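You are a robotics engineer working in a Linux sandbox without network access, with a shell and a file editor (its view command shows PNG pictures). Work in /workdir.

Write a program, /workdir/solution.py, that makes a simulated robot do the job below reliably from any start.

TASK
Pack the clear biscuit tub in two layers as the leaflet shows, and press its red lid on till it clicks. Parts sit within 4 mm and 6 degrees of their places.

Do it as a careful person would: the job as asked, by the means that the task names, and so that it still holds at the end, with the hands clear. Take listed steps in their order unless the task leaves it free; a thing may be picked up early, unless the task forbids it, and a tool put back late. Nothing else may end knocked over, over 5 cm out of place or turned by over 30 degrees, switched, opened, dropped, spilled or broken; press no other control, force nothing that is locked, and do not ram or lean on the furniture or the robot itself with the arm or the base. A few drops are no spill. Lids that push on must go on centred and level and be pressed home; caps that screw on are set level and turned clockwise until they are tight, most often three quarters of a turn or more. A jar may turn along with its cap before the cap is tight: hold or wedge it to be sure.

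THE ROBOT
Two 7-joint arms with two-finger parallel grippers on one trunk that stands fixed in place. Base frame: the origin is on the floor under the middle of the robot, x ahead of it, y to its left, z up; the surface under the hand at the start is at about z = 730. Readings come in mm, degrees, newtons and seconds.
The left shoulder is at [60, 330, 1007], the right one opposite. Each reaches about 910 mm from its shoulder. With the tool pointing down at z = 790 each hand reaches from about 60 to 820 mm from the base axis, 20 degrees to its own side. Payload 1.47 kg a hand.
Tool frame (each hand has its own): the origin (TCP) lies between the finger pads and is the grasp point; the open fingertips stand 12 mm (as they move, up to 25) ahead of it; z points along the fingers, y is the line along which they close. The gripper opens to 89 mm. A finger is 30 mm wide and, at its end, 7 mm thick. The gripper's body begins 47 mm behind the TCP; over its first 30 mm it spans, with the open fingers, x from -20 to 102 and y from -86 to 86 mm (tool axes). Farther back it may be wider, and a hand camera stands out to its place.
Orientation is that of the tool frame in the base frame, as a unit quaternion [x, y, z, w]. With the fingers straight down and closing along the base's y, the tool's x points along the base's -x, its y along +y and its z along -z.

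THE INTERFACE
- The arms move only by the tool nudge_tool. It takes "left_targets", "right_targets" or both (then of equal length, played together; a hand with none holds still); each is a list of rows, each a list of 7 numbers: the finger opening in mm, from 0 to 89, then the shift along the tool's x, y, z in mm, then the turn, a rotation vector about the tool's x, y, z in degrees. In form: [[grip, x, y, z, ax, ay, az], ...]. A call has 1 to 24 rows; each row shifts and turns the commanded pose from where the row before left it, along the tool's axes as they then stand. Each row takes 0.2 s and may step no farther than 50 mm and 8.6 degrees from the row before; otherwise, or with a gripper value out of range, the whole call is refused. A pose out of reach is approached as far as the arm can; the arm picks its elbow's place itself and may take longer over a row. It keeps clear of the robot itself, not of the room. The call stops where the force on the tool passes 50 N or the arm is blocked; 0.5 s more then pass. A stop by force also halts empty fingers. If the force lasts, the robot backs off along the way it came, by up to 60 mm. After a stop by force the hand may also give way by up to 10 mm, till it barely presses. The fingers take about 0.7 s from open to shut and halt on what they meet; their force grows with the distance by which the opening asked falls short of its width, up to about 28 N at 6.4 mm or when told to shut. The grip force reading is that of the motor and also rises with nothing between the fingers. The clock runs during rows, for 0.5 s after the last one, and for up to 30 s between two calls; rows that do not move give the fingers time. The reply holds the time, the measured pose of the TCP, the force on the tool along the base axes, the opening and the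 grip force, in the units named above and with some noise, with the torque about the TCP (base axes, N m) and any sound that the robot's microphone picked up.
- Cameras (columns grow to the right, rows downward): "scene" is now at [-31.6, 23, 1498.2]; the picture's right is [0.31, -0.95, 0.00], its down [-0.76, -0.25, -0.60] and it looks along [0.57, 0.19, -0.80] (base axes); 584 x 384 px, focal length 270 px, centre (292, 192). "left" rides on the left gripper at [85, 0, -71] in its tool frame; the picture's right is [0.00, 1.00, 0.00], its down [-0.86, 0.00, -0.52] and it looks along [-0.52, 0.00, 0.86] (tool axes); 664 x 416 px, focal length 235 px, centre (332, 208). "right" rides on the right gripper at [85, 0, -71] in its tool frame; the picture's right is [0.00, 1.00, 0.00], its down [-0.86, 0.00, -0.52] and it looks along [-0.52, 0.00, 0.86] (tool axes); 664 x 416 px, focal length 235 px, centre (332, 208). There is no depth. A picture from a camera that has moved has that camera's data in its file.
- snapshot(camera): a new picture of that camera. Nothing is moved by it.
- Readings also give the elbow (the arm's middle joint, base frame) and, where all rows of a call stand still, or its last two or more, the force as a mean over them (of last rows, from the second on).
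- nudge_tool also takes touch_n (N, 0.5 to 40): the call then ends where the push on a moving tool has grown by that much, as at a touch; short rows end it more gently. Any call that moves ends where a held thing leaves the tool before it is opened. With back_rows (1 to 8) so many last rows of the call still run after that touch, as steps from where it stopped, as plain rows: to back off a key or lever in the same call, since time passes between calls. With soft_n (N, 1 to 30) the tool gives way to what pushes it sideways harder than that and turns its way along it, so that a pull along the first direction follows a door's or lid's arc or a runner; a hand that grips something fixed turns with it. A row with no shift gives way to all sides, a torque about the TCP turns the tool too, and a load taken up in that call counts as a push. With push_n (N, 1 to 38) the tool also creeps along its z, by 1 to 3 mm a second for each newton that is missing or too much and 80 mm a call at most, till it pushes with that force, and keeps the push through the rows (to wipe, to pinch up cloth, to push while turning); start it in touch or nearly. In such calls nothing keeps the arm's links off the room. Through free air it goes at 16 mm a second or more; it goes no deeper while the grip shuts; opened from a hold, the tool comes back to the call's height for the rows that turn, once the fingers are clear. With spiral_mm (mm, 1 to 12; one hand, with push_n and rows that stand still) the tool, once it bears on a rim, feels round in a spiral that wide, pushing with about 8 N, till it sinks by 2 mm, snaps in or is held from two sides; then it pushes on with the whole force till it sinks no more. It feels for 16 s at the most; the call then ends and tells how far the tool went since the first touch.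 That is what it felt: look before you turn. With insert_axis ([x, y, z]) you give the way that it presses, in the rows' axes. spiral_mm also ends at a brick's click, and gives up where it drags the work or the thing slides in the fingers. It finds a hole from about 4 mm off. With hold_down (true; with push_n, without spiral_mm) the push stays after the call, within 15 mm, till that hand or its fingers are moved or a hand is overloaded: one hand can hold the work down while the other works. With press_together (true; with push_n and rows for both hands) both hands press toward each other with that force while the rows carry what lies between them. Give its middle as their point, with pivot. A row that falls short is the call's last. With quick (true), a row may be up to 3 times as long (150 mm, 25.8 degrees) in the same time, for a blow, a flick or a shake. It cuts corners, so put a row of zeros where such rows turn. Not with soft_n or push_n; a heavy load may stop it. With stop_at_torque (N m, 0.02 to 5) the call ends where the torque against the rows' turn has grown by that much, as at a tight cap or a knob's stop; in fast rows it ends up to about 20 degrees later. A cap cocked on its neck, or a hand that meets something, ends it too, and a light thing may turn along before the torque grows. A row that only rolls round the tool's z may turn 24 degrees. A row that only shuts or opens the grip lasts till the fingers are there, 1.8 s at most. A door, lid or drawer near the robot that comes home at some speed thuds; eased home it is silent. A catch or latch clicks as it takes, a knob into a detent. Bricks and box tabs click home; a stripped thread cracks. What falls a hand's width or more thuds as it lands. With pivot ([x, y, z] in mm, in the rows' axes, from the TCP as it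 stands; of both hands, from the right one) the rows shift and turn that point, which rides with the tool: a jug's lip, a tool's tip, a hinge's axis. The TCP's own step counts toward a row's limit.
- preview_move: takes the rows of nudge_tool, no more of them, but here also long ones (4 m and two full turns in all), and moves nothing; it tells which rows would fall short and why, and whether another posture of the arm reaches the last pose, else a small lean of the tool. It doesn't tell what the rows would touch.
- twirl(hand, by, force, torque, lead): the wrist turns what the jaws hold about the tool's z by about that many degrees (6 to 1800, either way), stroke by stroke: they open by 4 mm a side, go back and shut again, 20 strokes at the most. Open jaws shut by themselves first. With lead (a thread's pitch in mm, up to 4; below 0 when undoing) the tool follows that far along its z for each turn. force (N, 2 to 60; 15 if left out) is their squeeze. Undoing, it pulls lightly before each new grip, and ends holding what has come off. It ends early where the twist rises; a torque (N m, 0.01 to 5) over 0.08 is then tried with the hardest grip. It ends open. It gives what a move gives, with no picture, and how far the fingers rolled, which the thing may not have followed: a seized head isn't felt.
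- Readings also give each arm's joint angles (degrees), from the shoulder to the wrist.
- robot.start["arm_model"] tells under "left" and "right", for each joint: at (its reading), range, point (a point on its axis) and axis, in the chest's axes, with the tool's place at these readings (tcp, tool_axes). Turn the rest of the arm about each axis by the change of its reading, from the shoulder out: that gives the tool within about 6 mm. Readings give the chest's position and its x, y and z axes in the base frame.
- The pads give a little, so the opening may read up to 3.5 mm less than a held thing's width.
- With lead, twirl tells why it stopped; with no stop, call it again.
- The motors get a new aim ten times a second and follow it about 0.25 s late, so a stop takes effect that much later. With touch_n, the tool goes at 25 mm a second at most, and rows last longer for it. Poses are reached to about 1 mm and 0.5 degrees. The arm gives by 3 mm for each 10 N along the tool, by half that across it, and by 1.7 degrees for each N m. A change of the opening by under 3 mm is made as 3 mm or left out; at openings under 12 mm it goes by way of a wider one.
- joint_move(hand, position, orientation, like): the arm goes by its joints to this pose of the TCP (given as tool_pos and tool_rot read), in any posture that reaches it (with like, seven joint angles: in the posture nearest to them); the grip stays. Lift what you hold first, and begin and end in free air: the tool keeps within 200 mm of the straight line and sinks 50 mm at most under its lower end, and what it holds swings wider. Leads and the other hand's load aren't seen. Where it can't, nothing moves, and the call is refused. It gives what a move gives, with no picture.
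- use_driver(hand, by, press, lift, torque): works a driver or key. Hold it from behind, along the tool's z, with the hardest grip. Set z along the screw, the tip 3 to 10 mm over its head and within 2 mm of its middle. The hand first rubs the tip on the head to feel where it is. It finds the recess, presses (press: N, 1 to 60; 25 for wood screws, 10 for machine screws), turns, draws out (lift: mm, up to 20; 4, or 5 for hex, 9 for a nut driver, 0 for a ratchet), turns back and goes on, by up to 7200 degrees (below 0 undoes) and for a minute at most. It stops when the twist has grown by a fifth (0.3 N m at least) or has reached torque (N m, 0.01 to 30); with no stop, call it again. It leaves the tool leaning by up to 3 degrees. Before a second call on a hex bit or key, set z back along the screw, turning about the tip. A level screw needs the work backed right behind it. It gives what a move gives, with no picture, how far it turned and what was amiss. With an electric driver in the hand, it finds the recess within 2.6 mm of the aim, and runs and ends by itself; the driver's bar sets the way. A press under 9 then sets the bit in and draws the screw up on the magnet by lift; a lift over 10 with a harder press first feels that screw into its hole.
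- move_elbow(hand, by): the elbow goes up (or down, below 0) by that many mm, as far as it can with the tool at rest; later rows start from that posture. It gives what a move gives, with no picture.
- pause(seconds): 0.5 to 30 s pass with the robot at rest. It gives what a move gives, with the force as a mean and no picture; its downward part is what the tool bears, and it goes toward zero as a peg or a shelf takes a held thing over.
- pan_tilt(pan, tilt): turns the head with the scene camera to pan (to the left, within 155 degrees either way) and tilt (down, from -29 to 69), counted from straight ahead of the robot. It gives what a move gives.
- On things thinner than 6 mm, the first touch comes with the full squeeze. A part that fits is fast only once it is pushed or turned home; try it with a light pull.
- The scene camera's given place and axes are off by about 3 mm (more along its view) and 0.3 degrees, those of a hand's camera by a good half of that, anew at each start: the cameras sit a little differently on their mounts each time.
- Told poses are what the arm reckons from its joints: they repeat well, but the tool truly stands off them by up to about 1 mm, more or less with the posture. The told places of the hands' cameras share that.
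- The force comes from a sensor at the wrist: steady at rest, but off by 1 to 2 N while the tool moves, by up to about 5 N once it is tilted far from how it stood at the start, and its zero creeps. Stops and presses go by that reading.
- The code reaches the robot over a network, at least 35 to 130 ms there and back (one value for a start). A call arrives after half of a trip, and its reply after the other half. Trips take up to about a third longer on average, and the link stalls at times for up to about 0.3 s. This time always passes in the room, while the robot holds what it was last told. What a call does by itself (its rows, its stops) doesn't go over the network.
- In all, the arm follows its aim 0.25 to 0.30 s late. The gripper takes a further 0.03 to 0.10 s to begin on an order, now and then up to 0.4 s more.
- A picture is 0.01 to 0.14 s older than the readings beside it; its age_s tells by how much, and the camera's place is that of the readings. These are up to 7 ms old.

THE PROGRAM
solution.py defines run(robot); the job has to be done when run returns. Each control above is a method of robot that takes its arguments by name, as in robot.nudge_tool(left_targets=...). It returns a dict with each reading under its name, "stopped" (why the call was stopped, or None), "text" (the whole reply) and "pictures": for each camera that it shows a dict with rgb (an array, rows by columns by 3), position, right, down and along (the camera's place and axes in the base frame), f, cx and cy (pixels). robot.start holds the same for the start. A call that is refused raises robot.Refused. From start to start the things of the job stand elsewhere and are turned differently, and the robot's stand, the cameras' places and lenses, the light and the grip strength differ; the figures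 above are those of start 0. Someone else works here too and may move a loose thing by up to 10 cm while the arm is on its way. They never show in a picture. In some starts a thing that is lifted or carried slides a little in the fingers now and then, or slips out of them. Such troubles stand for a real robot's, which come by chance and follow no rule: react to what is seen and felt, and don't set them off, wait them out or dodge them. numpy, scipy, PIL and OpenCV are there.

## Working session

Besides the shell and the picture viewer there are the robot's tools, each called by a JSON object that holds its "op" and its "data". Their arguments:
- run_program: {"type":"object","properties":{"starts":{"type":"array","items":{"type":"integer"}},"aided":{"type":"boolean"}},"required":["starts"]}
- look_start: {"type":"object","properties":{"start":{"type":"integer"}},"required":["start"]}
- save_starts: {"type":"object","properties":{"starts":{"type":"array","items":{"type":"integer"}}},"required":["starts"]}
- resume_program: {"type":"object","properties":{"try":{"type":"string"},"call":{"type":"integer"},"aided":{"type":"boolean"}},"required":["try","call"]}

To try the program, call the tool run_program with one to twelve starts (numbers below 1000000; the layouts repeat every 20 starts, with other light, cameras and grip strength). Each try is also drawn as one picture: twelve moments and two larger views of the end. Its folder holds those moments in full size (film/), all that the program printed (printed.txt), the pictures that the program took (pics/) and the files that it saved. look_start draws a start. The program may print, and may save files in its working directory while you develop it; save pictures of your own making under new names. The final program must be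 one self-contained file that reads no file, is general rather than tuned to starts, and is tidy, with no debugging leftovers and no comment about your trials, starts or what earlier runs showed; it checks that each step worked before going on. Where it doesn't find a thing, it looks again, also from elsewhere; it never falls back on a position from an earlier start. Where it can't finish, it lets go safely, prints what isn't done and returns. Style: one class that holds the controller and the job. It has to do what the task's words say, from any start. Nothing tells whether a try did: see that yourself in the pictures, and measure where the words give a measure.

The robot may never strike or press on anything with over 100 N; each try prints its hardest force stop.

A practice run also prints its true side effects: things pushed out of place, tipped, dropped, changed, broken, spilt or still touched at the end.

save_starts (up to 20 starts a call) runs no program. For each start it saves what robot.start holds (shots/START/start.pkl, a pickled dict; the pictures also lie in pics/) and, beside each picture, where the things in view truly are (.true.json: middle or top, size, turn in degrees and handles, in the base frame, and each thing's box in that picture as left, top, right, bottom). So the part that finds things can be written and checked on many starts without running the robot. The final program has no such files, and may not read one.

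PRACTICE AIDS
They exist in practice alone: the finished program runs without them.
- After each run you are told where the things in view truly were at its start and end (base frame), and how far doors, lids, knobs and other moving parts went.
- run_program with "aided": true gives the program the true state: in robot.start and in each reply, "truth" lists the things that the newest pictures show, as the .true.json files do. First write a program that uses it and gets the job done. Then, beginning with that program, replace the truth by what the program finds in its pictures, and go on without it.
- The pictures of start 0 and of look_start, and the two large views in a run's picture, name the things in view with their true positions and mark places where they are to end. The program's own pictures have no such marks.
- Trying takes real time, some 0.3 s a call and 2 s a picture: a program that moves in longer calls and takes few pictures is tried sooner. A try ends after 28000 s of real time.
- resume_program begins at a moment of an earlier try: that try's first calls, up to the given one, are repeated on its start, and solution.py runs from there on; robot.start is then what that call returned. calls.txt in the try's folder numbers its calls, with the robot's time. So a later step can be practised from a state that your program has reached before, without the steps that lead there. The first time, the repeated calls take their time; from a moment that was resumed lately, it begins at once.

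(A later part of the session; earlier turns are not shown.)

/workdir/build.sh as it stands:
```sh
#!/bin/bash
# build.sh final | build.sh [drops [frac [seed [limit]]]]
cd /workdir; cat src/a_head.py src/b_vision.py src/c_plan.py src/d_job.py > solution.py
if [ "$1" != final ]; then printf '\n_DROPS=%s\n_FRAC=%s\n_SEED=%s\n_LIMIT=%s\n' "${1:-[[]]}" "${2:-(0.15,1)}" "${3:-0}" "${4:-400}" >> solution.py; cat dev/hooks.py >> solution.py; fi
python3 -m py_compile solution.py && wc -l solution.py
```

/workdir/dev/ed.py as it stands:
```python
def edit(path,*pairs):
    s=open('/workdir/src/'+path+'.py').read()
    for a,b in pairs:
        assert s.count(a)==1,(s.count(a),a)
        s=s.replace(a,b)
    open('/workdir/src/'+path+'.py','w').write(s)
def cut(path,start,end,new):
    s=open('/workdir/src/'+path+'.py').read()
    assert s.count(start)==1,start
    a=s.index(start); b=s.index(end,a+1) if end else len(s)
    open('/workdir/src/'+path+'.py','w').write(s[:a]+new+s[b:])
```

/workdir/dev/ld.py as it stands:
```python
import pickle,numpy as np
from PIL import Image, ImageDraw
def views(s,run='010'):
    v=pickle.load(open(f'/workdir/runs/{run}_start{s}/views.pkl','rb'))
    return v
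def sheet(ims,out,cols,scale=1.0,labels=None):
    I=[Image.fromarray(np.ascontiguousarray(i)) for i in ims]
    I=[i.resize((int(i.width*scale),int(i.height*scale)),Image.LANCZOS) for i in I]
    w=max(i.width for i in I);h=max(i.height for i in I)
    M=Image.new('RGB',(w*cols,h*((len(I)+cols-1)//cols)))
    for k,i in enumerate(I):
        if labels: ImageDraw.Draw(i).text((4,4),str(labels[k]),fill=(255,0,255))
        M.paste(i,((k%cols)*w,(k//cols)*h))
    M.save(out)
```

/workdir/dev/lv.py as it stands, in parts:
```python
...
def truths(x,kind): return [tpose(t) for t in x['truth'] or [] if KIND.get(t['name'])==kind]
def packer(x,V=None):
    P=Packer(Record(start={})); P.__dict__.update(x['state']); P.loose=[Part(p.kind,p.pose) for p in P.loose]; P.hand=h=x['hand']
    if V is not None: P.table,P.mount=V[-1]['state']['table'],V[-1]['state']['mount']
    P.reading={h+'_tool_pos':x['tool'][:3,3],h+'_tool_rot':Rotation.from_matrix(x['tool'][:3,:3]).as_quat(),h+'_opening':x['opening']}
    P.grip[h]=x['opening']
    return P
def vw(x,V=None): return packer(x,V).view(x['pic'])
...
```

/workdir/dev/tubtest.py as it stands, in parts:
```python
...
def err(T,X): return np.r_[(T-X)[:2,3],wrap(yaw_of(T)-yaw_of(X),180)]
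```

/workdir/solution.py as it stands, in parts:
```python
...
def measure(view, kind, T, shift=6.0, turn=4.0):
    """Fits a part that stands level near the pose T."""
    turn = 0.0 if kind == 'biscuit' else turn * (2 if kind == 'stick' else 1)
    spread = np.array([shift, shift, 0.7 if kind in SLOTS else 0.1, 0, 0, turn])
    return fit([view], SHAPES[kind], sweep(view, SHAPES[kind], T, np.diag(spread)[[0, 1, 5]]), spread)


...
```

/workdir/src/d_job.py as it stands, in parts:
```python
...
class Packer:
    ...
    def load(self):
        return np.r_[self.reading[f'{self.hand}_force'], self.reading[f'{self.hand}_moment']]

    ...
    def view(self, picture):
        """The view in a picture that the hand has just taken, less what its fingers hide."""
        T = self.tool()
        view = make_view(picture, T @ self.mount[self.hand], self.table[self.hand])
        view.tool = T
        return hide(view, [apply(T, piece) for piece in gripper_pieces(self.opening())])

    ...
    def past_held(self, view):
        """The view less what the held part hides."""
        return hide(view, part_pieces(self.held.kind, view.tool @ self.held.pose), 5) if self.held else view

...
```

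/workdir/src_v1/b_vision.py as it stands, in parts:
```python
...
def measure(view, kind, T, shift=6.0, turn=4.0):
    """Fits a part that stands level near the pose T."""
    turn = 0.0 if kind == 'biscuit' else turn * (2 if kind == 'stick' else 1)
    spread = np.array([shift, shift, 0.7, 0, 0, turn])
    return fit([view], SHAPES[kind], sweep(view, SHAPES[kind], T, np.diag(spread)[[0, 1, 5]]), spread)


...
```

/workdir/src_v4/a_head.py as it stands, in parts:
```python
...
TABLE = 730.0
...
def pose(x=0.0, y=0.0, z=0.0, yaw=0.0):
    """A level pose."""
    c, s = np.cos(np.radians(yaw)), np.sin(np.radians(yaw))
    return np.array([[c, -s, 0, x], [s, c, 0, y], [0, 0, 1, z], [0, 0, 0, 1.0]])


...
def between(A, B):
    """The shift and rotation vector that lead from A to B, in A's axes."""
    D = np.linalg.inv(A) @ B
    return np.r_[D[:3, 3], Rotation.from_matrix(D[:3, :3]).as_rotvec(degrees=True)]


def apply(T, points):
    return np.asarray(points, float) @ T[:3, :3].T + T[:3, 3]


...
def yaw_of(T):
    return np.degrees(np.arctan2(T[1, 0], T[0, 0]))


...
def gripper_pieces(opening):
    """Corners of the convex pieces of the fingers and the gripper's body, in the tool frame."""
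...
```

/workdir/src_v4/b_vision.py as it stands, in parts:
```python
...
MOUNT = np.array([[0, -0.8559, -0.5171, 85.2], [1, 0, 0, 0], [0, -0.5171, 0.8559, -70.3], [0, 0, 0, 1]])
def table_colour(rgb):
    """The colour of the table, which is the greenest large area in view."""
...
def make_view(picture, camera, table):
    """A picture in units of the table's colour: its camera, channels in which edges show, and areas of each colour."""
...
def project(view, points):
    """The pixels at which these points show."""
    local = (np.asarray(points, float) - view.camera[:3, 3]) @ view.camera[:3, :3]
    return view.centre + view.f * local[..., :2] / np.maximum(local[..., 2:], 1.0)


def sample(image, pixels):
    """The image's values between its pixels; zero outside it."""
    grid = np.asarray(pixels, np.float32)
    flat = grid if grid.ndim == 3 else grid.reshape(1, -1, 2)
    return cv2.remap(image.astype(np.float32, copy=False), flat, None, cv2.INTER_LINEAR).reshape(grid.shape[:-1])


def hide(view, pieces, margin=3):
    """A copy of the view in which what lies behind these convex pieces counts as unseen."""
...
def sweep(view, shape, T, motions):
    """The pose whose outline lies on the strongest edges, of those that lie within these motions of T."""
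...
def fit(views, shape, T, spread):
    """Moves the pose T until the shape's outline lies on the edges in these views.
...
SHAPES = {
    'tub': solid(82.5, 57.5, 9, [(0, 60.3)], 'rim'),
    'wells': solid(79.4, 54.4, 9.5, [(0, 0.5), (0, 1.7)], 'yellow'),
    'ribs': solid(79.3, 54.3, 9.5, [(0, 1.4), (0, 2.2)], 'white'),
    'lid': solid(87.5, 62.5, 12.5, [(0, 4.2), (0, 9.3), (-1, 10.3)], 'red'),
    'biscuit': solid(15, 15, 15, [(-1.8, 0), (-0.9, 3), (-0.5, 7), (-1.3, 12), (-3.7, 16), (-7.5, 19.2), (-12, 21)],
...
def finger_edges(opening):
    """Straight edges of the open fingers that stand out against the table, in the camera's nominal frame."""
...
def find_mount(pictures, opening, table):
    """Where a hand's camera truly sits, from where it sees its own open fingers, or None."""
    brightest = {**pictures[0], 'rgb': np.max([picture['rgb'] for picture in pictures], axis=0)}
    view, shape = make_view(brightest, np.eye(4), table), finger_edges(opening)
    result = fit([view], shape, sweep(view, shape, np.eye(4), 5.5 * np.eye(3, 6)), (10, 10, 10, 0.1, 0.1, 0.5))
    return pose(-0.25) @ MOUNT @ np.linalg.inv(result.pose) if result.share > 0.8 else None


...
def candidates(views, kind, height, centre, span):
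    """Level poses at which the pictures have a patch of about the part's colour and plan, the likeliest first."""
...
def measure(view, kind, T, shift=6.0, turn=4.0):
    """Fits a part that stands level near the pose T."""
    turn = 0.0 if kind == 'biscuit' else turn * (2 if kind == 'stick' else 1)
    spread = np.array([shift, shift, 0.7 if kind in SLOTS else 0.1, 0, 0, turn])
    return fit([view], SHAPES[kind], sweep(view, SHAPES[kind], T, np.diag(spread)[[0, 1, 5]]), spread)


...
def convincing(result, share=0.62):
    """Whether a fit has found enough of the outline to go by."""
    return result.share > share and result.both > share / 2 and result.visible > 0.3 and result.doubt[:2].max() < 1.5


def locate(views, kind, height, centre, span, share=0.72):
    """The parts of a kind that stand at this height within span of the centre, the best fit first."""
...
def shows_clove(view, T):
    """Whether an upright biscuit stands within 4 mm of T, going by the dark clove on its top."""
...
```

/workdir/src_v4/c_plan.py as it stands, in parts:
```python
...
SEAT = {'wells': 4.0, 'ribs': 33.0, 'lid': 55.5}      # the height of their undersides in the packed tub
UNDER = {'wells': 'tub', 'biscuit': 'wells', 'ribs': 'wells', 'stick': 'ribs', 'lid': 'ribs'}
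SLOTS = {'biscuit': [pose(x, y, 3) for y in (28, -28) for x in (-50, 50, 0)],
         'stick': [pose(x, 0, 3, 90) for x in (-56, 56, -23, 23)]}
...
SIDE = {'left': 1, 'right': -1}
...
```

View /tmp/va.png

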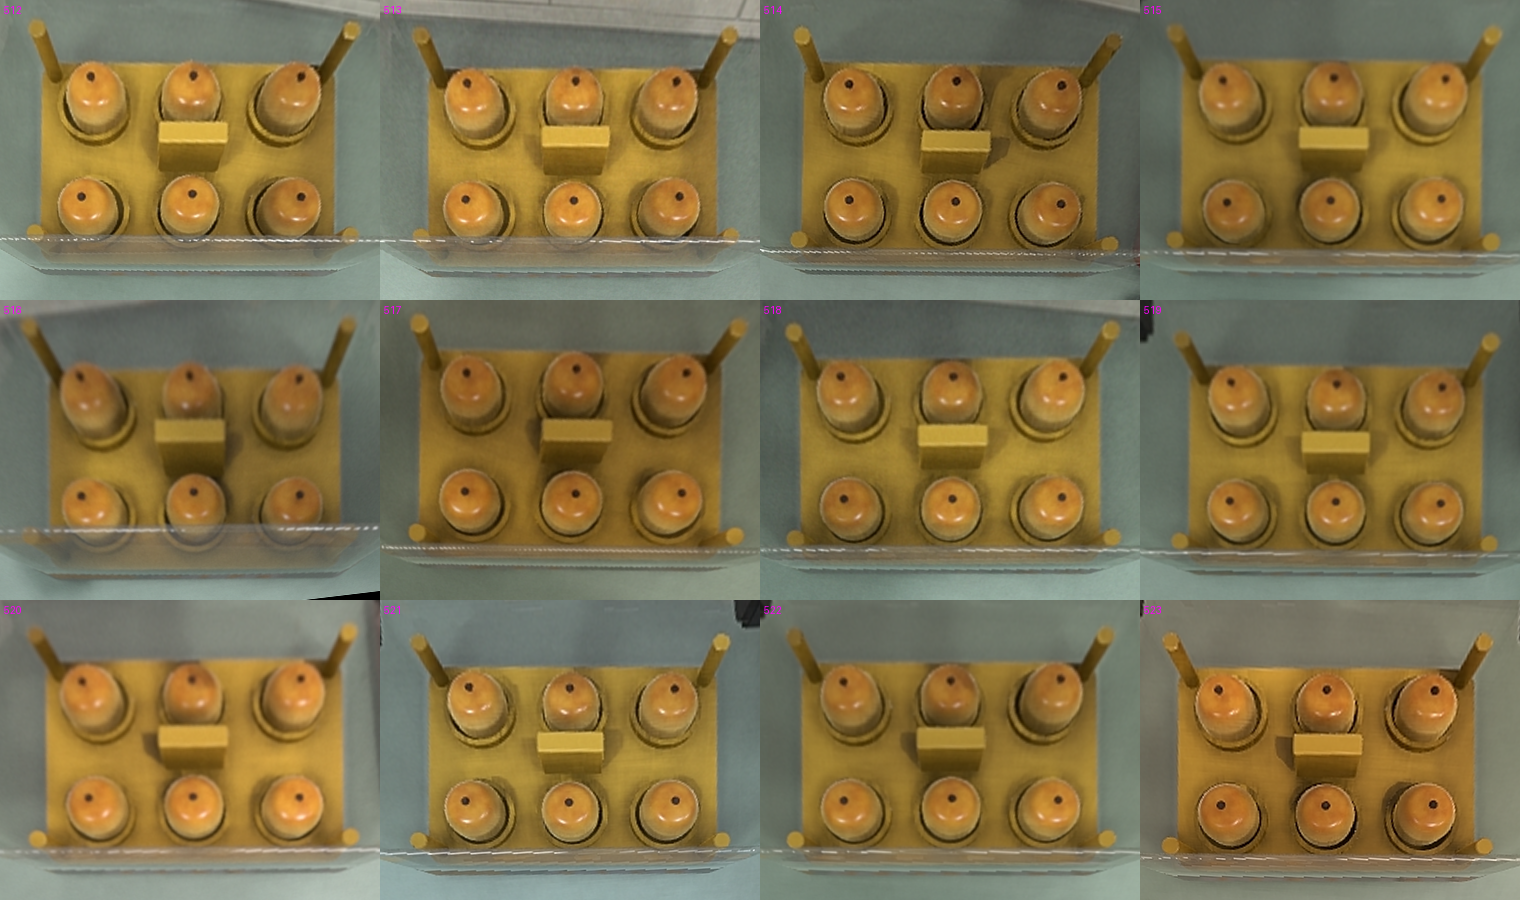

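```bash
cd /workdir && python3 - <<'E'
import sys,json,glob; sys.path.insert(0,'dev')
from ld import sheet
import numpy as np, cv2
from PIL import Image
exec(''.join(open(f'/workdir/src/{n}.py').read() for n in('a_head','b_vision','c_plan','d_job')))
ENDS={624:(580,50,-75),625:(643,141,-83),626:(624,71,-79),627:(636,51,-92),628:(610,158,-91),629:(625,189,-85),630:(679,42,-85),631:(749,184,-94)}
def pic(j):
    d=json.load(open(j+'.json')); C=np.eye(4); C[:3,:3]=np.c_[d['right'],d['down'],d['along']]; C[:3,3]=d['position']
    return {**d,'rgb':np.array(Image.open(j+'.png').convert('RGB'))},C
ims={'biscuit':[],'stick':[]}
for s,(x,y,yaw) in ENDS.items():
    D=f'runs/038_start{s}/pics/'; cal={}; best={}
    for h in SIDE:
        first=[pic(j[:-5])[0] for j in sorted(glob.glob(D+f'*_{h}.json'))[:2]]; tab=table_colour(first[1]['rgb']); cal[h]=tab,find_mount(first,88.8,tab)
    for j in sorted(glob.glob(D+'*.json'))[3:]:
        p,C=pic(j[:-5]); T=C@np.linalg.inv(MOUNT); h=j[:-5].split('_')[-1]
        if not(843<T[2,3]<935 and abs(T[1,3]-y)<38 and -100<T[0,3]-x<10): continue
        v=hide(make_view(p,T@cal[h][1],cal[h][0]),[apply(T,q) for q in gripper_pieces(88.8)])
        for kind in SLOTS:
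            under=UNDER[kind]; r=measure(v,under,pose(x,y,TABLE+SEAT[under],yaw),5,2); L=r.pose; e=[]
            if r.share<0.4: continue
            for slot in SLOTS[kind]:
                if kind=='stick':
                    m=measure(v,kind,L@slot,4,3); d=between(L@slot,m.pose); e.append((np.linalg.norm(d[:2]),abs(d[5]),m.share>0.5))
                else:
                    st=np.arange(-7,7.1,.25); g=np.stack(np.meshgrid(st,st,22.0,indexing='ij'),axis=-1)[:,:,0]
                    b=cv2.GaussianBlur(sample(v.channels['bright'],project(v,apply(L@slot,g))),(0,0),4)
                    e.append((np.linalg.norm(g[np.unravel_index(b.argmin(),b.shape)][:2]),0,shows_clove(v,L@slot)))
            e=np.array(e,float)
            if kind not in best or e[:,2].sum()>best[kind][0][:,2].sum(): best[kind]=e,v,p,j,r.share
    for kind,top in(('biscuit',20),('stick',45)):
        e,v,p,j,sh=best[kind]; print(s,kind,j[-14:-5],'share %.2f seen %d max %.1f mm %.1f deg'%(sh,e[:,2].sum(),*e.max(axis=0)[:2]),end=' | ')
        g=np.stack(np.meshgrid(np.arange(-95,95,.5),-np.arange(-75,75,.5),float(top)),axis=-1)[:,:,0]
        ims[kind].append(cv2.remap(p['rgb'],project(v,apply(pose(x,y,TABLE,yaw),g)).astype(np.float32),None,cv2.INTER_CUBIC))
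    print()
sheet(ims['biscuit']+ims['stick'],'/tmp/vc.png',4,0.9,list(ENDS)*2)
E
```

```text
624 biscuit /147_left share 0.79 seen 6 max 1.5 mm 0.0 deg | 624 stick /254_left share 0.99 seen 4 max 1.1 mm 0.5 deg | 
625 biscuit /143_left share 0.82 seen 6 max 2.0 mm 0.0 deg | 625 stick /242_left share 1.00 seen 4 max 1.2 mm 0.7 deg | 
626 biscuit /143_left share 0.80 seen 6 max 2.4 mm 0.0 deg | 626 stick /241_left share 1.00 seen 4 max 1.6 mm 0.2 deg | 
627 biscuit /149_left share 0.40 seen 6 max 2.3 mm 0.0 deg | 627 stick /272_left share 0.48 seen 4 max 2.3 mm 0.4 deg | 
628 biscuit /149_left share 0.72 seen 6 max 1.5 mm 0.0 deg | 628 stick /255_left share 1.00 seen 4 max 1.3 mm 0.6 deg | 
629 biscuit /160_left share 0.83 seen 6 max 1.8 mm 0.0 deg | 629 stick /261_left share 0.99 seen 4 max 1.0 mm 0.5 deg | 
630 biscuit 173_right share 0.61 seen 6 max 2.2 mm 0.0 deg | 630 stick /273_left share 0.97 seen 4 max 0.9 mm 0.5 deg | 
631 biscuit /160_left share 0.77 seen 6 max 1.6 mm 0.0 deg | 631 stick /260_left share 1.00 seen 4 max 1.8 mm 0.3 deg | 
```

View /tmp/vc.png

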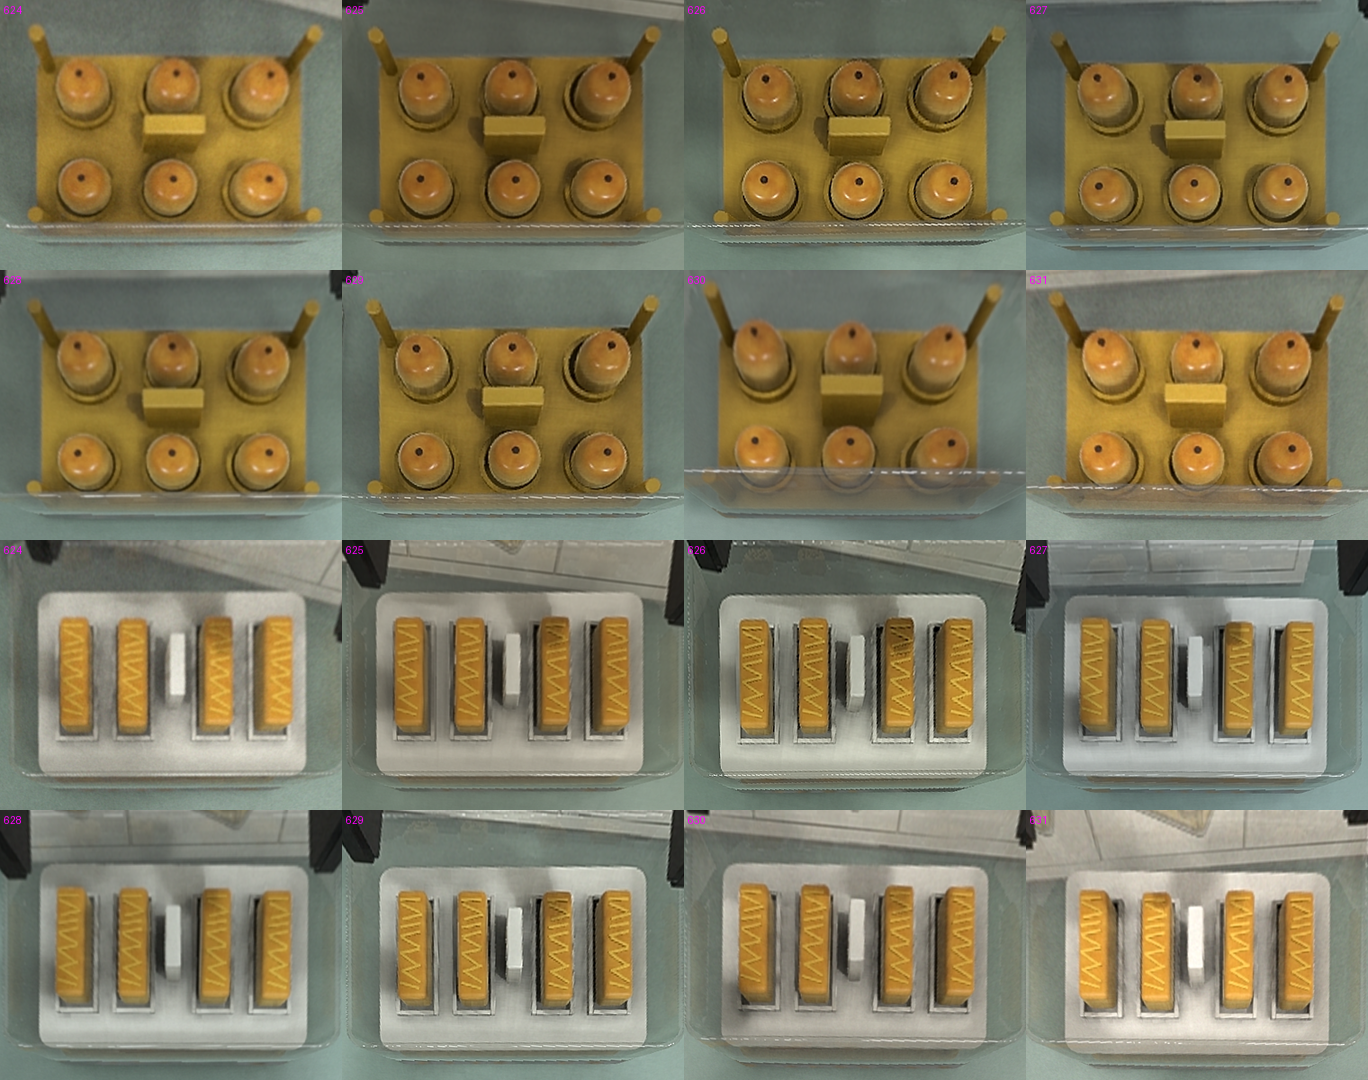

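```bash
cd /workdir && python3 - <<'E'
import sys,json,glob; sys.path.insert(0,'dev')
from ld import sheet
import numpy as np, cv2
from PIL import Image
exec(''.join(open(f'/workdir/src/{n}.py').read() for n in('a_head','b_vision','c_plan','d_job')))
np.set_printoptions(precision=2,suppress=True,linewidth=200)
def pic(j):
    d=json.load(open(j+'.json')); C=np.eye(4); C[:3,:3]=np.c_[d['right'],d['down'],d['along']]; C[:3,3]=d['position']
    return {**d,'rgb':np.array(Image.open(j+'.png').convert('RGB'))},C
for run in sorted(glob.glob('runs/03[78]_*')):
    o=[]
    for h in SIDE:
        first=[pic(j[:-5])[0] for j in sorted(glob.glob(run+f'/pics/*_{h}.json'))[:2]]; tab=table_colour(first[1]['rgb']); M=find_mount(first,88.8,tab)
        o.append((None if M is None else between(MOUNT,M),first[1]['f']))
    print(run[-3:],*o)
D='runs/038_start627/pics/'; x,y,yaw=636,51,-92
first=[pic(j[:-5])[0] for j in sorted(glob.glob(D+f'*_left.json'))[:2]]; tab=table_colour(first[1]['rgb']); M=find_mount(first,88.8,tab)
for j in sorted(glob.glob(D+'*_left.json'))[1:]:
    p,C=pic(j[:-5]); T=C@np.linalg.inv(MOUNT); n=int(j.split('/')[-1][:3])
    if not(140<n<175 or 255<n): continue
    v=hide(make_view(p,T@M,tab),[apply(T,q) for q in gripper_pieces(88.8)]); k='wells' if n<200 else 'ribs'
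    r=measure(v,k,pose(x,y,TABLE+SEAT[k],yaw),5,2); r2=fit([v],SHAPES[k],r.pose,(3,3,5,0,0,2))
    print(n,T[:3,3],k,'%.2f'%r.share,r.pose[:3,3],'free z: %.2f'%r2.share,r2.pose[:3,3])
E
```

```text
512 (array([-0.28, -1.45,  0.84, -0.  ,  0.  ,  0.01]), 235.3) (array([ 0.5 , -0.82, -0.98,  0.  , -0.  ,  0.08]), 235.3)
513 (array([ 1.6 , -0.07, -1.36, -0.  ,  0.  , -0.03]), 235.3) (array([-0.98, -1.02, -0.38, -0.  , -0.  , -0.01]), 235.3)
514 (array([-1.02,  1.33,  3.07,  0.  ,  0.  ,  0.03]), 235.3) (array([ 1.81, -0.11,  1.26,  0.  , -0.  , -0.17]), 235.3)
515 (array([ 0.03, -0.67,  4.36, -0.  , -0.  , -0.19]), 235.3) (array([-1.61,  0.23,  1.75, -0.  , -0.01, -0.13]), 235.3)
516 (array([ 0.32, -0.17,  3.06, -0.  , -0.  , -0.07]), 235.3) (array([-0.34, -0.68,  2.19,  0.  , -0.  , -0.13]), 235.3)
517 (array([ 0.19, -1.66,  4.7 ,  0.  ,  0.  , -0.04]), 235.3) (array([ 1.44, -1.13,  3.53, -0.01, -0.  , -0.08]), 235.3)
518 (array([ 0.4 , -1.3 ,  4.36,  0.  ,  0.  ,  0.16]), 235.3) (array([-0.53,  0.12,  1.23,  0.  , -0.  ,  0.06]), 235.3)
519 (array([ 0.83,  0.91,  1.61, -0.  ,  0.  , -0.06]), 235.3) (array([ 2.37,  0.95,  0.9 ,  0.  , -0.  , -0.06]), 235.3)
520 (array([ 2.03, -0.18,  2.21,  0.  ,  0.  ,  0.13]), 235.3) (array([-0.24, -1.23,  1.29, -0.  , -0.  , -0.18]), 235.3)
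521 (array([-0.4 ,  1.02,  0.94, -0.  ,  0.01,  0.09]), 235.3) (array([-1.53,  1.09, -2.04,  0.  , -0.  ,  0.  ]), 235.3)
522 (array([ 0.11, -0.57,  1.45, -0.  ,  0.  , -0.17]), 235.3) (array([-0.84,  0.53,  2.23, -0.  , -0.  , -0.06]), 235.3)
523 (array([-2.14,  1.26,  3.8 , -0.01, -0.  , -0.04]), 235.3) (array([-0.31, -0.41,  2.07, -0.  , -0.  , -0.16]), 235.3)
624 (array([ 0.2 , -0.72, -0.13, -0.  ,  0.01,  0.45]), 235.3) (array([-1.96, -0.89, -0.54, -0.  , -0.01, -0.21]), 235.3)
625 (array([ 2.29,  0.9 , -0.49,  0.  ,  0.  ,  0.05]), 235.3) (array([-0.4 , -1.54, -2.27,  0.  ,  0.  ,  0.11]), 235.3)
626 (array([-0.73, -1.55,  2.83, -0.  ,  0.  , -0.01]), 235.3) (array([-3.23,  1.4 , -0.05, -0.  , -0.  , -0.21]), 235.3)
627 (array([ 0.61, -0.87,  4.27, -0.  , -0.  ,  0.14]), 235.3) (array([-0.39,  0.81, -0.04, -0.  , -0.  ,  0.12]), 235.3)
628 (array([-0.93, -0.52, -3.54, -0.  ,  0.  ,  0.13]), 235.3) (array([-0.1 , -0.23,  0.46,  0.  , -0.  ,  0.09]), 235.3)
629 (array([ 0.73, -0.06,  2.55, -0.  ,  0.01,  0.13]), 235.3) (array([-1.34,  0.18,  4.27, -0.  , -0.  , -0.06]), 235.3)
630 (array([-0.59, -1.25, -1.68,  0.  ,  0.  ,  0.01]), 235.3) (array([ 1.56, -1.16, -2.68,  0.01, -0.01,  0.02]), 235.3)
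631 (array([ 0.6 , -0.61,  3.36,  0.  ,  0.  ,  0.07]), 235.3) (array([-0.04, -0.26,  2.05,  0.  , -0.  , -0.1 ]), 235.3)
141 [605.19  53.01 835.4 ] wells 0.40 [633.85  53.53 734.  ] free z: 0.55 [634.57  52.55 732.1 ]
147 [603.39  53.48 831.44] wells 0.42 [633.87  53.35 734.  ] free z: 0.64 [634.7   52.29 731.92]
149 [634.28  53.85 849.94] wells 0.40 [634.04  53.29 733.99] free z: 0.83 [634.31  52.39 731.74]
152 [648.5  298.15 831.1 ] wells 0.71 [633.26  52.46 734.  ] free z: 0.84 [634.76  50.44 732.08]
154 [648.89 296.82 787.69] wells 0.61 [633.63  52.3  734.  ] free z: 0.61 [633.59  52.24 733.96]
160 [664.85  53.8  838.62] wells 0.37 [634.17  51.47 734.  ] free z: 0.45 [634.18  52.26 732.22]
163 [633.49  50.11 832.76] wells 0.21 [634.17  52.03 734.  ] free z: 0.21 [634.41  52.08 732.71]
174 [634.02  51.05 832.27] wells 0.20 [634.43  51.92 734.  ] free z: 0.20 [634.71  52.07 732.48]
258 [635.8   28.58 832.71] ribs 0.35 [635.14  51.37 763.  ] free z: 0.56 [636.02  51.77 760.88]
260 [620.1   38.77 853.13] ribs 0.41 [634.93  51.36 763.  ] free z: 0.59 [635.91  51.68 760.96]
270 [634.29  27.83 826.5 ] ribs 0.39 [636.75  51.53 763.  ] free z: 0.60 [635.95  51.99 761.13]
272 [635.88  51.56 850.  ] ribs 0.48 [635.92  53.27 762.99] free z: 1.00 [636.22  52.26 760.93]
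274 [604.78  50.76 900.09] ribs 0.79 [635.24  53.09 762.97] free z: 1.00 [635.84  52.47 761.2 ]
276 [620.48  78.   879.71] ribs 0.74 [635.46  51.82 762.99] free z: 1.00 [636.04  52.43 760.99]
278 [614.99  83.11 880.36] ribs 0.77 [635.45  51.86 762.98] free z: 1.00 [636.03  52.34 761.18]
```

```bash
cd /workdir && cat > dev/zerr.py <<'E'
import sys,json,glob,pickle; sys.path.insert(0,'dev')
import numpy as np, cv2
from PIL import Image
from multiprocessing import Pool
exec(''.join(open(f'/workdir/src/{n}.py').read() for n in('a_head','b_vision','c_plan','d_job')))
cv2.setNumThreads(1)
np.set_printoptions(precision=2,suppress=True,linewidth=200)
def pic(j):
    d=json.load(open(j+'.json')); C=np.eye(4); C[:3,:3]=np.c_[d['right'],d['down'],d['along']]; C[:3,3]=d['position']
    return {**d,'rgb':np.array(Image.open(j+'.png').convert('RGB'))},C
def job(run):
    D=run+'/pics/'; cal={}; out=[]
    try:
        for h in SIDE:
            first=[pic(j[:-5])[0] for j in sorted(glob.glob(D+f'*_{h}.json'))[:2]]; tab=table_colour(first[1]['rgb']); cal[h]=tab,find_mount(first,88.8,tab)
    except Exception as e: return []
    for j in sorted(glob.glob(D+'*.json'))[3:]:
        d=json.load(open(j)); h=j[:-5].split('_')[-1]
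        if cal[h][1] is None: continue
        C=np.eye(4); C[:3,:3]=np.c_[d['right'],d['down'],d['along']]; C[:3,3]=d['position']; T=C@np.linalg.inv(MOUNT)
        if not abs(T[2,3]-850)<1.5: continue
        p,_=pic(j[:-5]); v=hide(make_view(p,T@cal[h][1],cal[h][0]),[apply(T,q) for q in gripper_pieces(88.8)])
        for k in('wells','ribs'):
            c=candidates([v],k,TABLE+SEAT[k],T[:2,3]+(20,0),(130,130))
            if not c: continue
            r=measure(v,k,c[0]); r2=fit([v],SHAPES[k],fit([v],SHAPES[k],r.pose,(3,3,5,0,0,2)).pose,(3,3,5,0,0,2))
            if r2.share>0.72 and r2.visible>0.8: out.append((run[5:],h,k,between(MOUNT,cal[h][1])[:3],r.share,r2.share,r2.pose[2,3]-TABLE-SEAT[k]))
    return out
if __name__=='__main__':
    runs=sorted(glob.glob('runs/02[67]_*')+glob.glob('runs/03[178]_*'))
    with Pool(2) as p: R=sum(p.map(job,runs),[])
    pickle.dump(R,open('/tmp/zerr.pkl','wb'))
    S={}
    for r in R: S.setdefault(r[:3],[]).append(r)
    for k in('wells','ribs'):
        A=np.array([np.r_[v[0][3],np.median([q[4:] for q in v],axis=0)] for key,v in S.items() if key[2]==k])
        print(k,len(A),'dz mean %.2f sd %.2f'%(A[:,5].mean(),A[:,5].std()),np.percentile(A[:,5],(0,5,25,50,75,95,100)),'fixed share',np.percentile(A[:,3],(0,5,25,50)),'free share',np.percentile(A[:,4],(0,5,25,50)))
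        X=np.c_[A[:,:3],np.ones(len(A))]; c=np.linalg.lstsq(X,A[:,5],rcond=None)[0]; print('  regress on mount',c,'resid sd %.2f'%(A[:,5]-X@c).std(),'mount mean',A[:,:3].mean(0),'sd',A[:,:3].std(0))
E
time python3 dev/zerr.py
```

```text
wells 51 dz mean -0.55 sd 0.51 [-2.4  -1.14 -0.74 -0.48 -0.3   0.13  0.67] fixed share [0.38 0.68 0.77 0.8 ] free share [0.72 0.74 0.78 0.81]
  regress on mount [-0.04  0.04 -0.04 -0.51] resid sd 0.50 mount mean [-0.05 -0.32  0.76] sd [1.16 0.9  2.26]
ribs 56 dz mean -0.23 sd 0.44 [-2.07 -0.87 -0.43 -0.24  0.01  0.35  1.  ] fixed share [0.48 0.88 0.97 0.99] free share [0.94 0.96 0.98 0.99]
  regress on mount [-0.07  0.06 -0.03 -0.19] resid sd 0.42 mount mean [-0.07 -0.39  0.67] sd [1.08 0.92 2.46]
real	0m39.766s
user	1m8.614s
sys	0m2.105s
```

```bash
cd /workdir && python3 - <<'E'
import sys,json,glob,pickle; sys.path.insert(0,'dev')
from ld import sheet
import numpy as np, cv2
from PIL import Image
exec(''.join(open(f'/workdir/src/{n}.py').read() for n in('a_head','b_vision','c_plan','d_job')))
np.set_printoptions(precision=2,suppress=True,linewidth=200)
def pic(j):
    d=json.load(open(j+'.json')); return {**d,'rgb':np.array(Image.open(j+'.png').convert('RGB'))}
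R=pickle.load(open('/tmp/zerr.pkl','rb'))
for r in sorted(R,key=lambda r:-abs(r[6]+0.4))[:10]: print(r[:3],r[3],'%.2f %.2f %.2f'%r[4:])
ims=[]
for run in ('038_start627','037_start517'):
    D=f'runs/{run}/pics/'; js=sorted(glob.glob(D+'*_left.json'))[:2]; first=[pic(j[:-5]) for j in js]; tab=table_colour(first[1]['rgb'])
    for op in (88.4,88.8,89.2):
        b={**first[0],'rgb':np.max([p['rgb'] for p in first],axis=0)}; v,sh=make_view(b,np.eye(4),tab),finger_edges(op)
        r=fit([v],sh,sweep(v,sh,np.eye(4),5.5*np.eye(3,6)),(10,10,10,.1,.1,.5)); print(run,op,between(np.eye(4),np.linalg.inv(r.pose)),r.share,r.doubt)
    r2=fit([v],sh,r.pose,(10,10,10,.1,.1,.5)); print(' refit',between(np.eye(4),np.linalg.inv(r2.pose)),r2.share)
    im=cv2.resize(b['rgb'],None,fx=2,fy=2,interpolation=cv2.INTER_CUBIC)
    for q in project(v,apply(r.pose,sh.points)): cv2.circle(im,tuple(int(a) for a in (q+.5)*2),1,(255,0,255),-1)
    ims.append(im[330:])
sheet(ims,'/tmp/m.png',1)
E
```

```text
('026_start214', 'right', 'wells') [ 1.53 -0.44  0.64] 0.38 0.83 -2.40
('038_start627', 'left', 'wells') [ 0.61 -0.87  4.27] 0.40 0.83 -2.26
('038_start627', 'left', 'ribs') [ 0.61 -0.87  4.27] 0.48 1.00 -2.07
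('026_start212', 'left', 'ribs') [-1.18  0.54 -2.19] 0.94 1.00 1.00
('027_start319', 'right', 'wells') [ 0.05 -0.39  0.52] 0.85 0.85 0.67
('026_start212', 'left', 'wells') [-1.18  0.54 -2.19] 0.77 0.77 0.56
('026_start230', 'right', 'ribs') [-1.3  -0.62  0.38] 0.99 0.99 0.43
('037_start521', 'left', 'ribs') [-0.4   1.02  0.94] 0.99 0.99 0.41
('027_start313', 'left', 'wells') [-0.5  -1.31  2.78] 0.63 0.72 -1.18
('031_start404', 'left', 'wells') [-2.59 -1.24 -0.86] 0.75 0.80 -1.15
038_start627 88.4 [ 0.6  -1.11  4.69 -0.   -0.    0.15] 0.96 [0.26 0.19 0.17 0.1  0.1  0.1 ]
038_start627 88.8 [ 0.61 -1.08  4.14 -0.   -0.    0.14] 0.96 [0.26 0.19 0.17 0.1  0.1  0.1 ]
038_start627 89.2 [ 0.63 -1.07  3.57 -0.   -0.    0.13] 0.96 [0.26 0.19 0.17 0.1  0.1  0.1 ]
 refit [ 0.65 -1.08  3.57 -0.01 -0.01  0.14] 0.96
037_start517 88.4 [ 0.19 -1.89  5.12  0.    0.   -0.05] 0.96 [0.25 0.19 0.16 0.1  0.1  0.09]
037_start517 88.8 [ 0.19 -1.87  4.57  0.    0.   -0.04] 0.98 [0.25 0.19 0.16 0.1  0.1  0.09]
037_start517 89.2 [ 0.19 -1.85  4.02  0.01  0.   -0.04] 0.98 [0.25 0.19 0.16 0.1  0.1  0.09]
 refit [ 0.19 -1.84  4.02  0.01  0.   -0.04] 0.98
```

View /tmp/m.png

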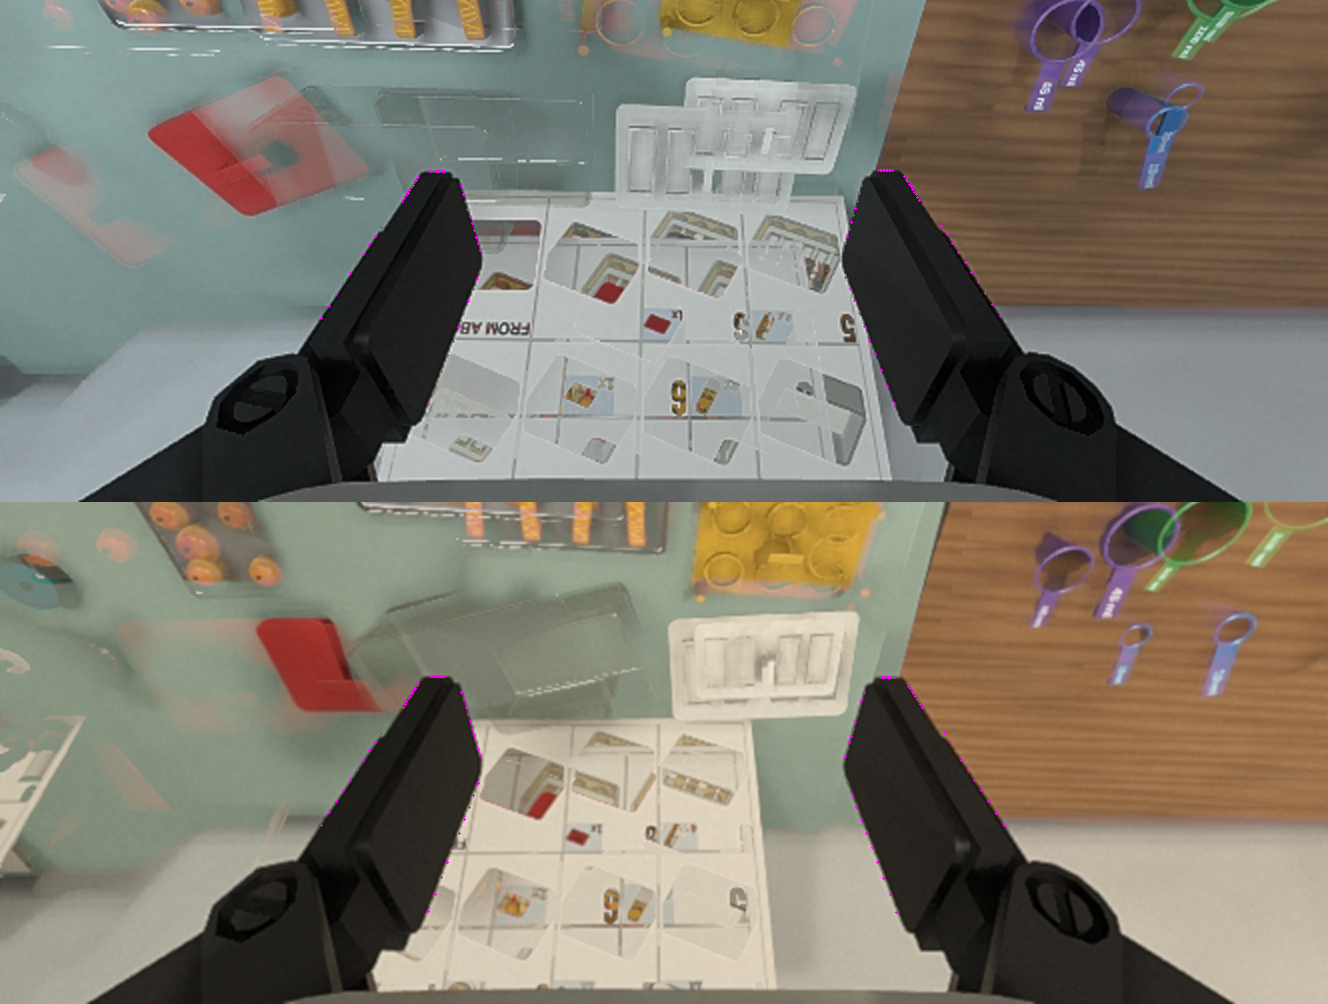

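```bash
cd /workdir && cat > dev/seetest2.py <<'E'
exec(open('/workdir/dev/lv.py').read().split("if __name__")[0])
from multiprocessing import Pool
import os
cv2.setNumThreads(1)
ZS=(0.1,0.3,0.6,1.2); DZ=(0,2.6,-2.6)
def job(run):
    V=load(run); out=[]; rng=np.random.default_rng(1)
    for i,x in enumerate(V):
        w=x['where']; st=x['state']
        if st['base'] is None or not x['truth'] or not ({'aim','inspect','put'} & set(w[:4])) or 'seat_plate' in w or 'find_base' in w: continue
        f=st['filled']
        if f['lid'] or (st['held'] and st['held'].kind in SEAT): continue
        kind='ribs' if f['ribs'] else 'wells' if f['wells'] else None
        if not kind: continue
        tr=truths(x,kind)
        if not tr or abs(tr[0][2,3]-TABLE-SEAT[kind])>2: continue
        P=packer(x,V); view=P.past_held(P.view(x['pic'])); X=tr[0]; C=view.camera.copy()
        T=pose(X[0,3]+rng.normal(),X[1,3]-1+rng.normal(),TABLE+SEAT[kind],yaw_of(X))
        for dz in DZ:
            view.camera=C@pose(z=dz); S=sweep(view,SHAPES[kind],T,np.diag((4.,4,0,0,0,2))[[0,1,5]])
            for z in ZS:
                r=fit([view],SHAPES[kind],S,np.array([4,4,z,0,0,2.]))
                ok=convincing(r,0.4) and (kind!='ribs' or r.share>=0.55)
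                out.append((run,kind,[q for q in w if q in('aim','inspect','put')][0],dz,z,ok,r.share,*((r.pose-X)[:2,3]+(0,1.2))))
    return out
if __name__=='__main__':
    runs=[os.path.basename(r) for r in sorted(glob.glob('/workdir/runs/03[03]_*')) if os.path.exists(r+'/views.pkl')]
    with Pool(2) as p: R=sum(p.map(job,runs),[])
    for kind in('wells','ribs'):
      for where in ('aim','put','inspect'):
        for dz in DZ:
            o=[]
            for z in ZS:
                A=np.array([r[5:] for r in R if r[1:5]==(kind,where,dz,z)],float); e=np.linalg.norm(A[A[:,0]>0,2:],axis=1)
                o.append('z%.1f ok %3.0f%% rms %.2f p99 %.1f'%(z,100*A[:,0].mean(),np.sqrt((e**2).mean()),np.percentile(e,99)))
            print(f'{kind:5} {where:7} {dz:4} n{len(A):3}',' | '.join(o))
E
time python3 dev/seetest2.py
```

```text
wells aim        0 n 74 z0.1 ok 100% rms 1.29 p99 2.2 | z0.3 ok 100% rms 1.31 p99 2.1 | z0.6 ok 100% rms 1.32 p99 2.1 | z1.2 ok 100% rms 1.32 p99 2.2
wells aim      2.6 n 74 z0.1 ok  86% rms 2.26 p99 4.1 | z0.3 ok  89% rms 2.15 p99 3.9 | z0.6 ok  99% rms 2.16 p99 3.7 | z1.2 ok 100% rms 2.23 p99 3.7
wells aim     -2.6 n 74 z0.1 ok  95% rms 1.80 p99 3.6 | z0.3 ok  95% rms 1.66 p99 3.1 | z0.6 ok 100% rms 1.70 p99 2.7 | z1.2 ok 100% rms 1.73 p99 2.7
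wells put        0 n 84 z0.1 ok 100% rms 1.35 p99 2.7 | z0.3 ok 100% rms 1.34 p99 2.7 | z0.6 ok 100% rms 1.34 p99 2.7 | z1.2 ok 100% rms 1.34 p99 2.7
wells put      2.6 n 84 z0.1 ok  81% rms 2.32 p99 4.1 | z0.3 ok  80% rms 2.22 p99 4.0 | z0.6 ok 100% rms 2.21 p99 3.9 | z1.2 ok 100% rms 2.25 p99 3.9
wells put     -2.6 n 84 z0.1 ok  93% rms 1.74 p99 3.6 | z0.3 ok  95% rms 1.59 p99 3.1 | z0.6 ok 100% rms 1.64 p99 2.8 | z1.2 ok 100% rms 1.67 p99 2.8
wells inspect    0 n 27 z0.1 ok 100% rms 1.14 p99 1.8 | z0.3 ok 100% rms 1.16 p99 1.9 | z0.6 ok 100% rms 1.15 p99 1.9 | z1.2 ok 100% rms 1.16 p99 2.0
wells inspect  2.6 n 27 z0.1 ok  78% rms 1.90 p99 3.0 | z0.3 ok  81% rms 1.88 p99 2.9 | z0.6 ok 100% rms 1.80 p99 2.9 | z1.2 ok 100% rms 1.93 p99 3.0
wells inspect -2.6 n 27 z0.1 ok 100% rms 1.52 p99 2.5 | z0.3 ok 100% rms 1.53 p99 2.1 | z0.6 ok 100% rms 1.61 p99 2.2 | z1.2 ok 100% rms 1.67 p99 2.3
ribs  aim        0 n 50 z0.1 ok 100% rms 1.15 p99 1.9 | z0.3 ok 100% rms 1.17 p99 2.0 | z0.6 ok 100% rms 1.18 p99 2.0 | z1.2 ok 100% rms 1.19 p99 2.1
ribs  aim      2.6 n 50 z0.1 ok  50% rms 2.32 p99 3.8 | z0.3 ok  52% rms 2.29 p99 3.8 | z0.6 ok  98% rms 2.17 p99 3.4 | z1.2 ok 100% rms 2.25 p99 3.4
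ribs  aim     -2.6 n 50 z0.1 ok  56% rms 1.31 p99 2.5 | z0.3 ok  68% rms 1.13 p99 2.1 | z0.6 ok 100% rms 0.94 p99 2.0 | z1.2 ok 100% rms 0.99 p99 2.1
ribs  put        0 n 60 z0.1 ok 100% rms 1.10 p99 1.8 | z0.3 ok 100% rms 1.11 p99 1.8 | z0.6 ok 100% rms 1.12 p99 1.8 | z1.2 ok 100% rms 1.13 p99 1.9
ribs  put      2.6 n 60 z0.1 ok  25% rms 1.83 p99 3.1 | z0.3 ok  35% rms 1.81 p99 3.1 | z0.6 ok  90% rms 1.91 p99 3.0 | z1.2 ok 100% rms 2.05 p99 3.4
ribs  put     -2.6 n 60 z0.1 ok  33% rms 1.54 p99 2.7 | z0.3 ok  62% rms 1.30 p99 2.8 | z0.6 ok 100% rms 1.33 p99 3.5 | z1.2 ok 100% rms 1.39 p99 3.8
ribs  inspect    0 n 61 z0.1 ok  80% rms 1.73 p99 2.8 | z0.3 ok  80% rms 1.66 p99 2.7 | z0.6 ok  80% rms 1.64 p99 2.6 | z1.2 ok  80% rms 1.63 p99 2.6
ribs  inspect  2.6 n 61 z0.1 ok  49% rms 1.35 p99 2.7 | z0.3 ok  61% rms 1.43 p99 2.5 | z0.6 ok  80% rms 1.65 p99 2.1 | z1.2 ok  80% rms 1.71 p99 2.2
ribs  inspect -2.6 n 61 z0.1 ok  62% rms 2.80 p99 3.7 | z0.3 ok  77% rms 2.74 p99 3.8 | z0.6 ok  80% rms 2.84 p99 3.9 | z1.2 ok  80% rms 2.88 p99 4.0
real	0m55.928s
user	1m48.836s
sys	0m1.255s
```

```bash
cd /workdir && python3 - <<'E'
s=open('dev/seetest2.py').read()
s=s.replace("        if f['lid'] or (st['held'] and st['held'].kind in SEAT): continue\n        kind='ribs' if f['ribs'] else 'wells' if f['wells'] else None\n","        kind='tub' if 'aim' in w[:4] and st['held'] and st['held'].kind in SEAT else 'lid' if f['lid'] else None\n")
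s=s.replace("SEAT[kind]","SEAT.get(kind,0)").replace("for kind in('wells','ribs'):\n      for where in ('aim','put','inspect'):","for kind,W in(('tub',('aim',)),('lid',('put',))):\n      for where in W:").replace("03[03]_*","0[23][03689]_*").replace(")>2: continue",")>3: continue")
open('dev/seetest3.py','w').write(s)
E
time python3 dev/seetest3.py
```

```text
tub   aim        0 n182 z0.1 ok  87% rms 1.46 p99 3.5 | z0.3 ok  87% rms 1.44 p99 3.4 | z0.6 ok  87% rms 1.38 p99 2.9 | z1.2 ok  87% rms 1.35 p99 2.8
tub   aim      2.6 n182 z0.1 ok  87% rms 2.48 p99 4.6 | z0.3 ok  87% rms 2.49 p99 4.6 | z0.6 ok  87% rms 2.47 p99 4.6 | z1.2 ok  87% rms 2.39 p99 4.6
tub   aim     -2.6 n182 z0.1 ok  88% rms 2.20 p99 3.6 | z0.3 ok  88% rms 2.21 p99 3.6 | z0.6 ok  88% rms 2.17 p99 3.6 | z1.2 ok  88% rms 2.12 p99 3.4
lid   put        0 n 35 z0.1 ok 100% rms 1.86 p99 3.0 | z0.3 ok 100% rms 1.81 p99 3.0 | z0.6 ok 100% rms 1.80 p99 3.0 | z1.2 ok 100% rms 1.80 p99 3.0
lid   put      2.6 n 35 z0.1 ok 100% rms 1.82 p99 4.4 | z0.3 ok 100% rms 1.80 p99 4.3 | z0.6 ok 100% rms 1.58 p99 2.6 | z1.2 ok 100% rms 1.61 p99 2.6
lid   put     -2.6 n 35 z0.1 ok 100% rms 2.91 p99 4.8 | z0.3 ok 100% rms 3.09 p99 4.8 | z0.6 ok 100% rms 3.12 p99 4.9 | z1.2 ok 100% rms 3.14 p99 4.9
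real	0m44.376s
user	1m24.949s
sys	0m2.045s
```

```bash
cd /workdir && cp -r src src_v5 && python3 - <<'E'
exec(open('/workdir/dev/ed.py').read())
edit('b_vision',("np.array([shift, shift, 0.7 if kind in SLOTS else 0.1, 0, 0, turn])","np.array([shift, shift, 0.7, 0, 0, turn])"))
E
./build.sh final && diff solution.py dev/final_v5.py; cat dev/tubtest.py | head -40; time python3 dev/tubtest.py | tail -15
```

```text
1424 solution.py
405c405
<     spread = np.array([shift, shift, 0.7, 0, 0, turn])
---
>     spread = np.array([shift, shift, 0.7 if kind in SLOTS else 0.1, 0, 0, turn])
exec(open('/workdir/dev/lv.py').read().split("if __name__")[0])
D=pickle.load(open('/workdir/dev/tubset.pkl','rb'))
for x in D: x['pic']['rgb']=cv2.imdecode(x['pic']['rgb'],1)
def first(x): return x['where'][2]=='look_at' and x['where'][3]=='survey'
def err(T,X): return np.r_[(T-X)[:2,3],wrap(yaw_of(T)-yaw_of(X),180)]
real	0m2.018s
user	0m1.875s
sys	0m0.274s
```

```bash
cd /workdir && cat > dev/tubtest9.py <<'E'
exec(open('/workdir/dev/tubtest.py').read())
from multiprocessing import Pool
cv2.setNumThreads(1)
def job(i):
    x=D[i]; tr=truths(x,'tub')
    if not tr or x['state']['filled']['wells'] or x['state']['held']: return None
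    X=tr[0]; v=vw(x); F=locate([v],'tub',TABLE,X[:2,3]+(10,10),(170,190),0.42)
    return (i,len(F),*(np.r_[err(F[0].pose,X),F[0].share,F[0].pose[2,3]] if F else ()))
if __name__=='__main__':
    with Pool(2) as p: R=[r for r in p.map(job,range(len(D))) if r]
    print(len(R),'none',[r for r in R if not r[1]],'bad',[r for r in R if r[1] and np.hypot(r[2],r[3])>4])
    A=np.array([r for r in R if r[1]]); print(np.percentile(A[:,2:],(0,5,50,95,100),axis=0))
E
time python3 dev/tubtest9.py
```

```text
86 none [] bad []
[[ -1.41  -1.43  -0.55   0.55 728.84]
 [ -0.87  -0.91  -0.45   0.61 728.96]
 [ -0.43   0.06  -0.02   0.77 729.53]
 [  0.2    1.43   0.5    0.86 730.  ]
 [  0.56   1.76   0.61   0.89 731.14]]
real	2m36.248s
user	5m5.534s
sys	0m1.609s
```

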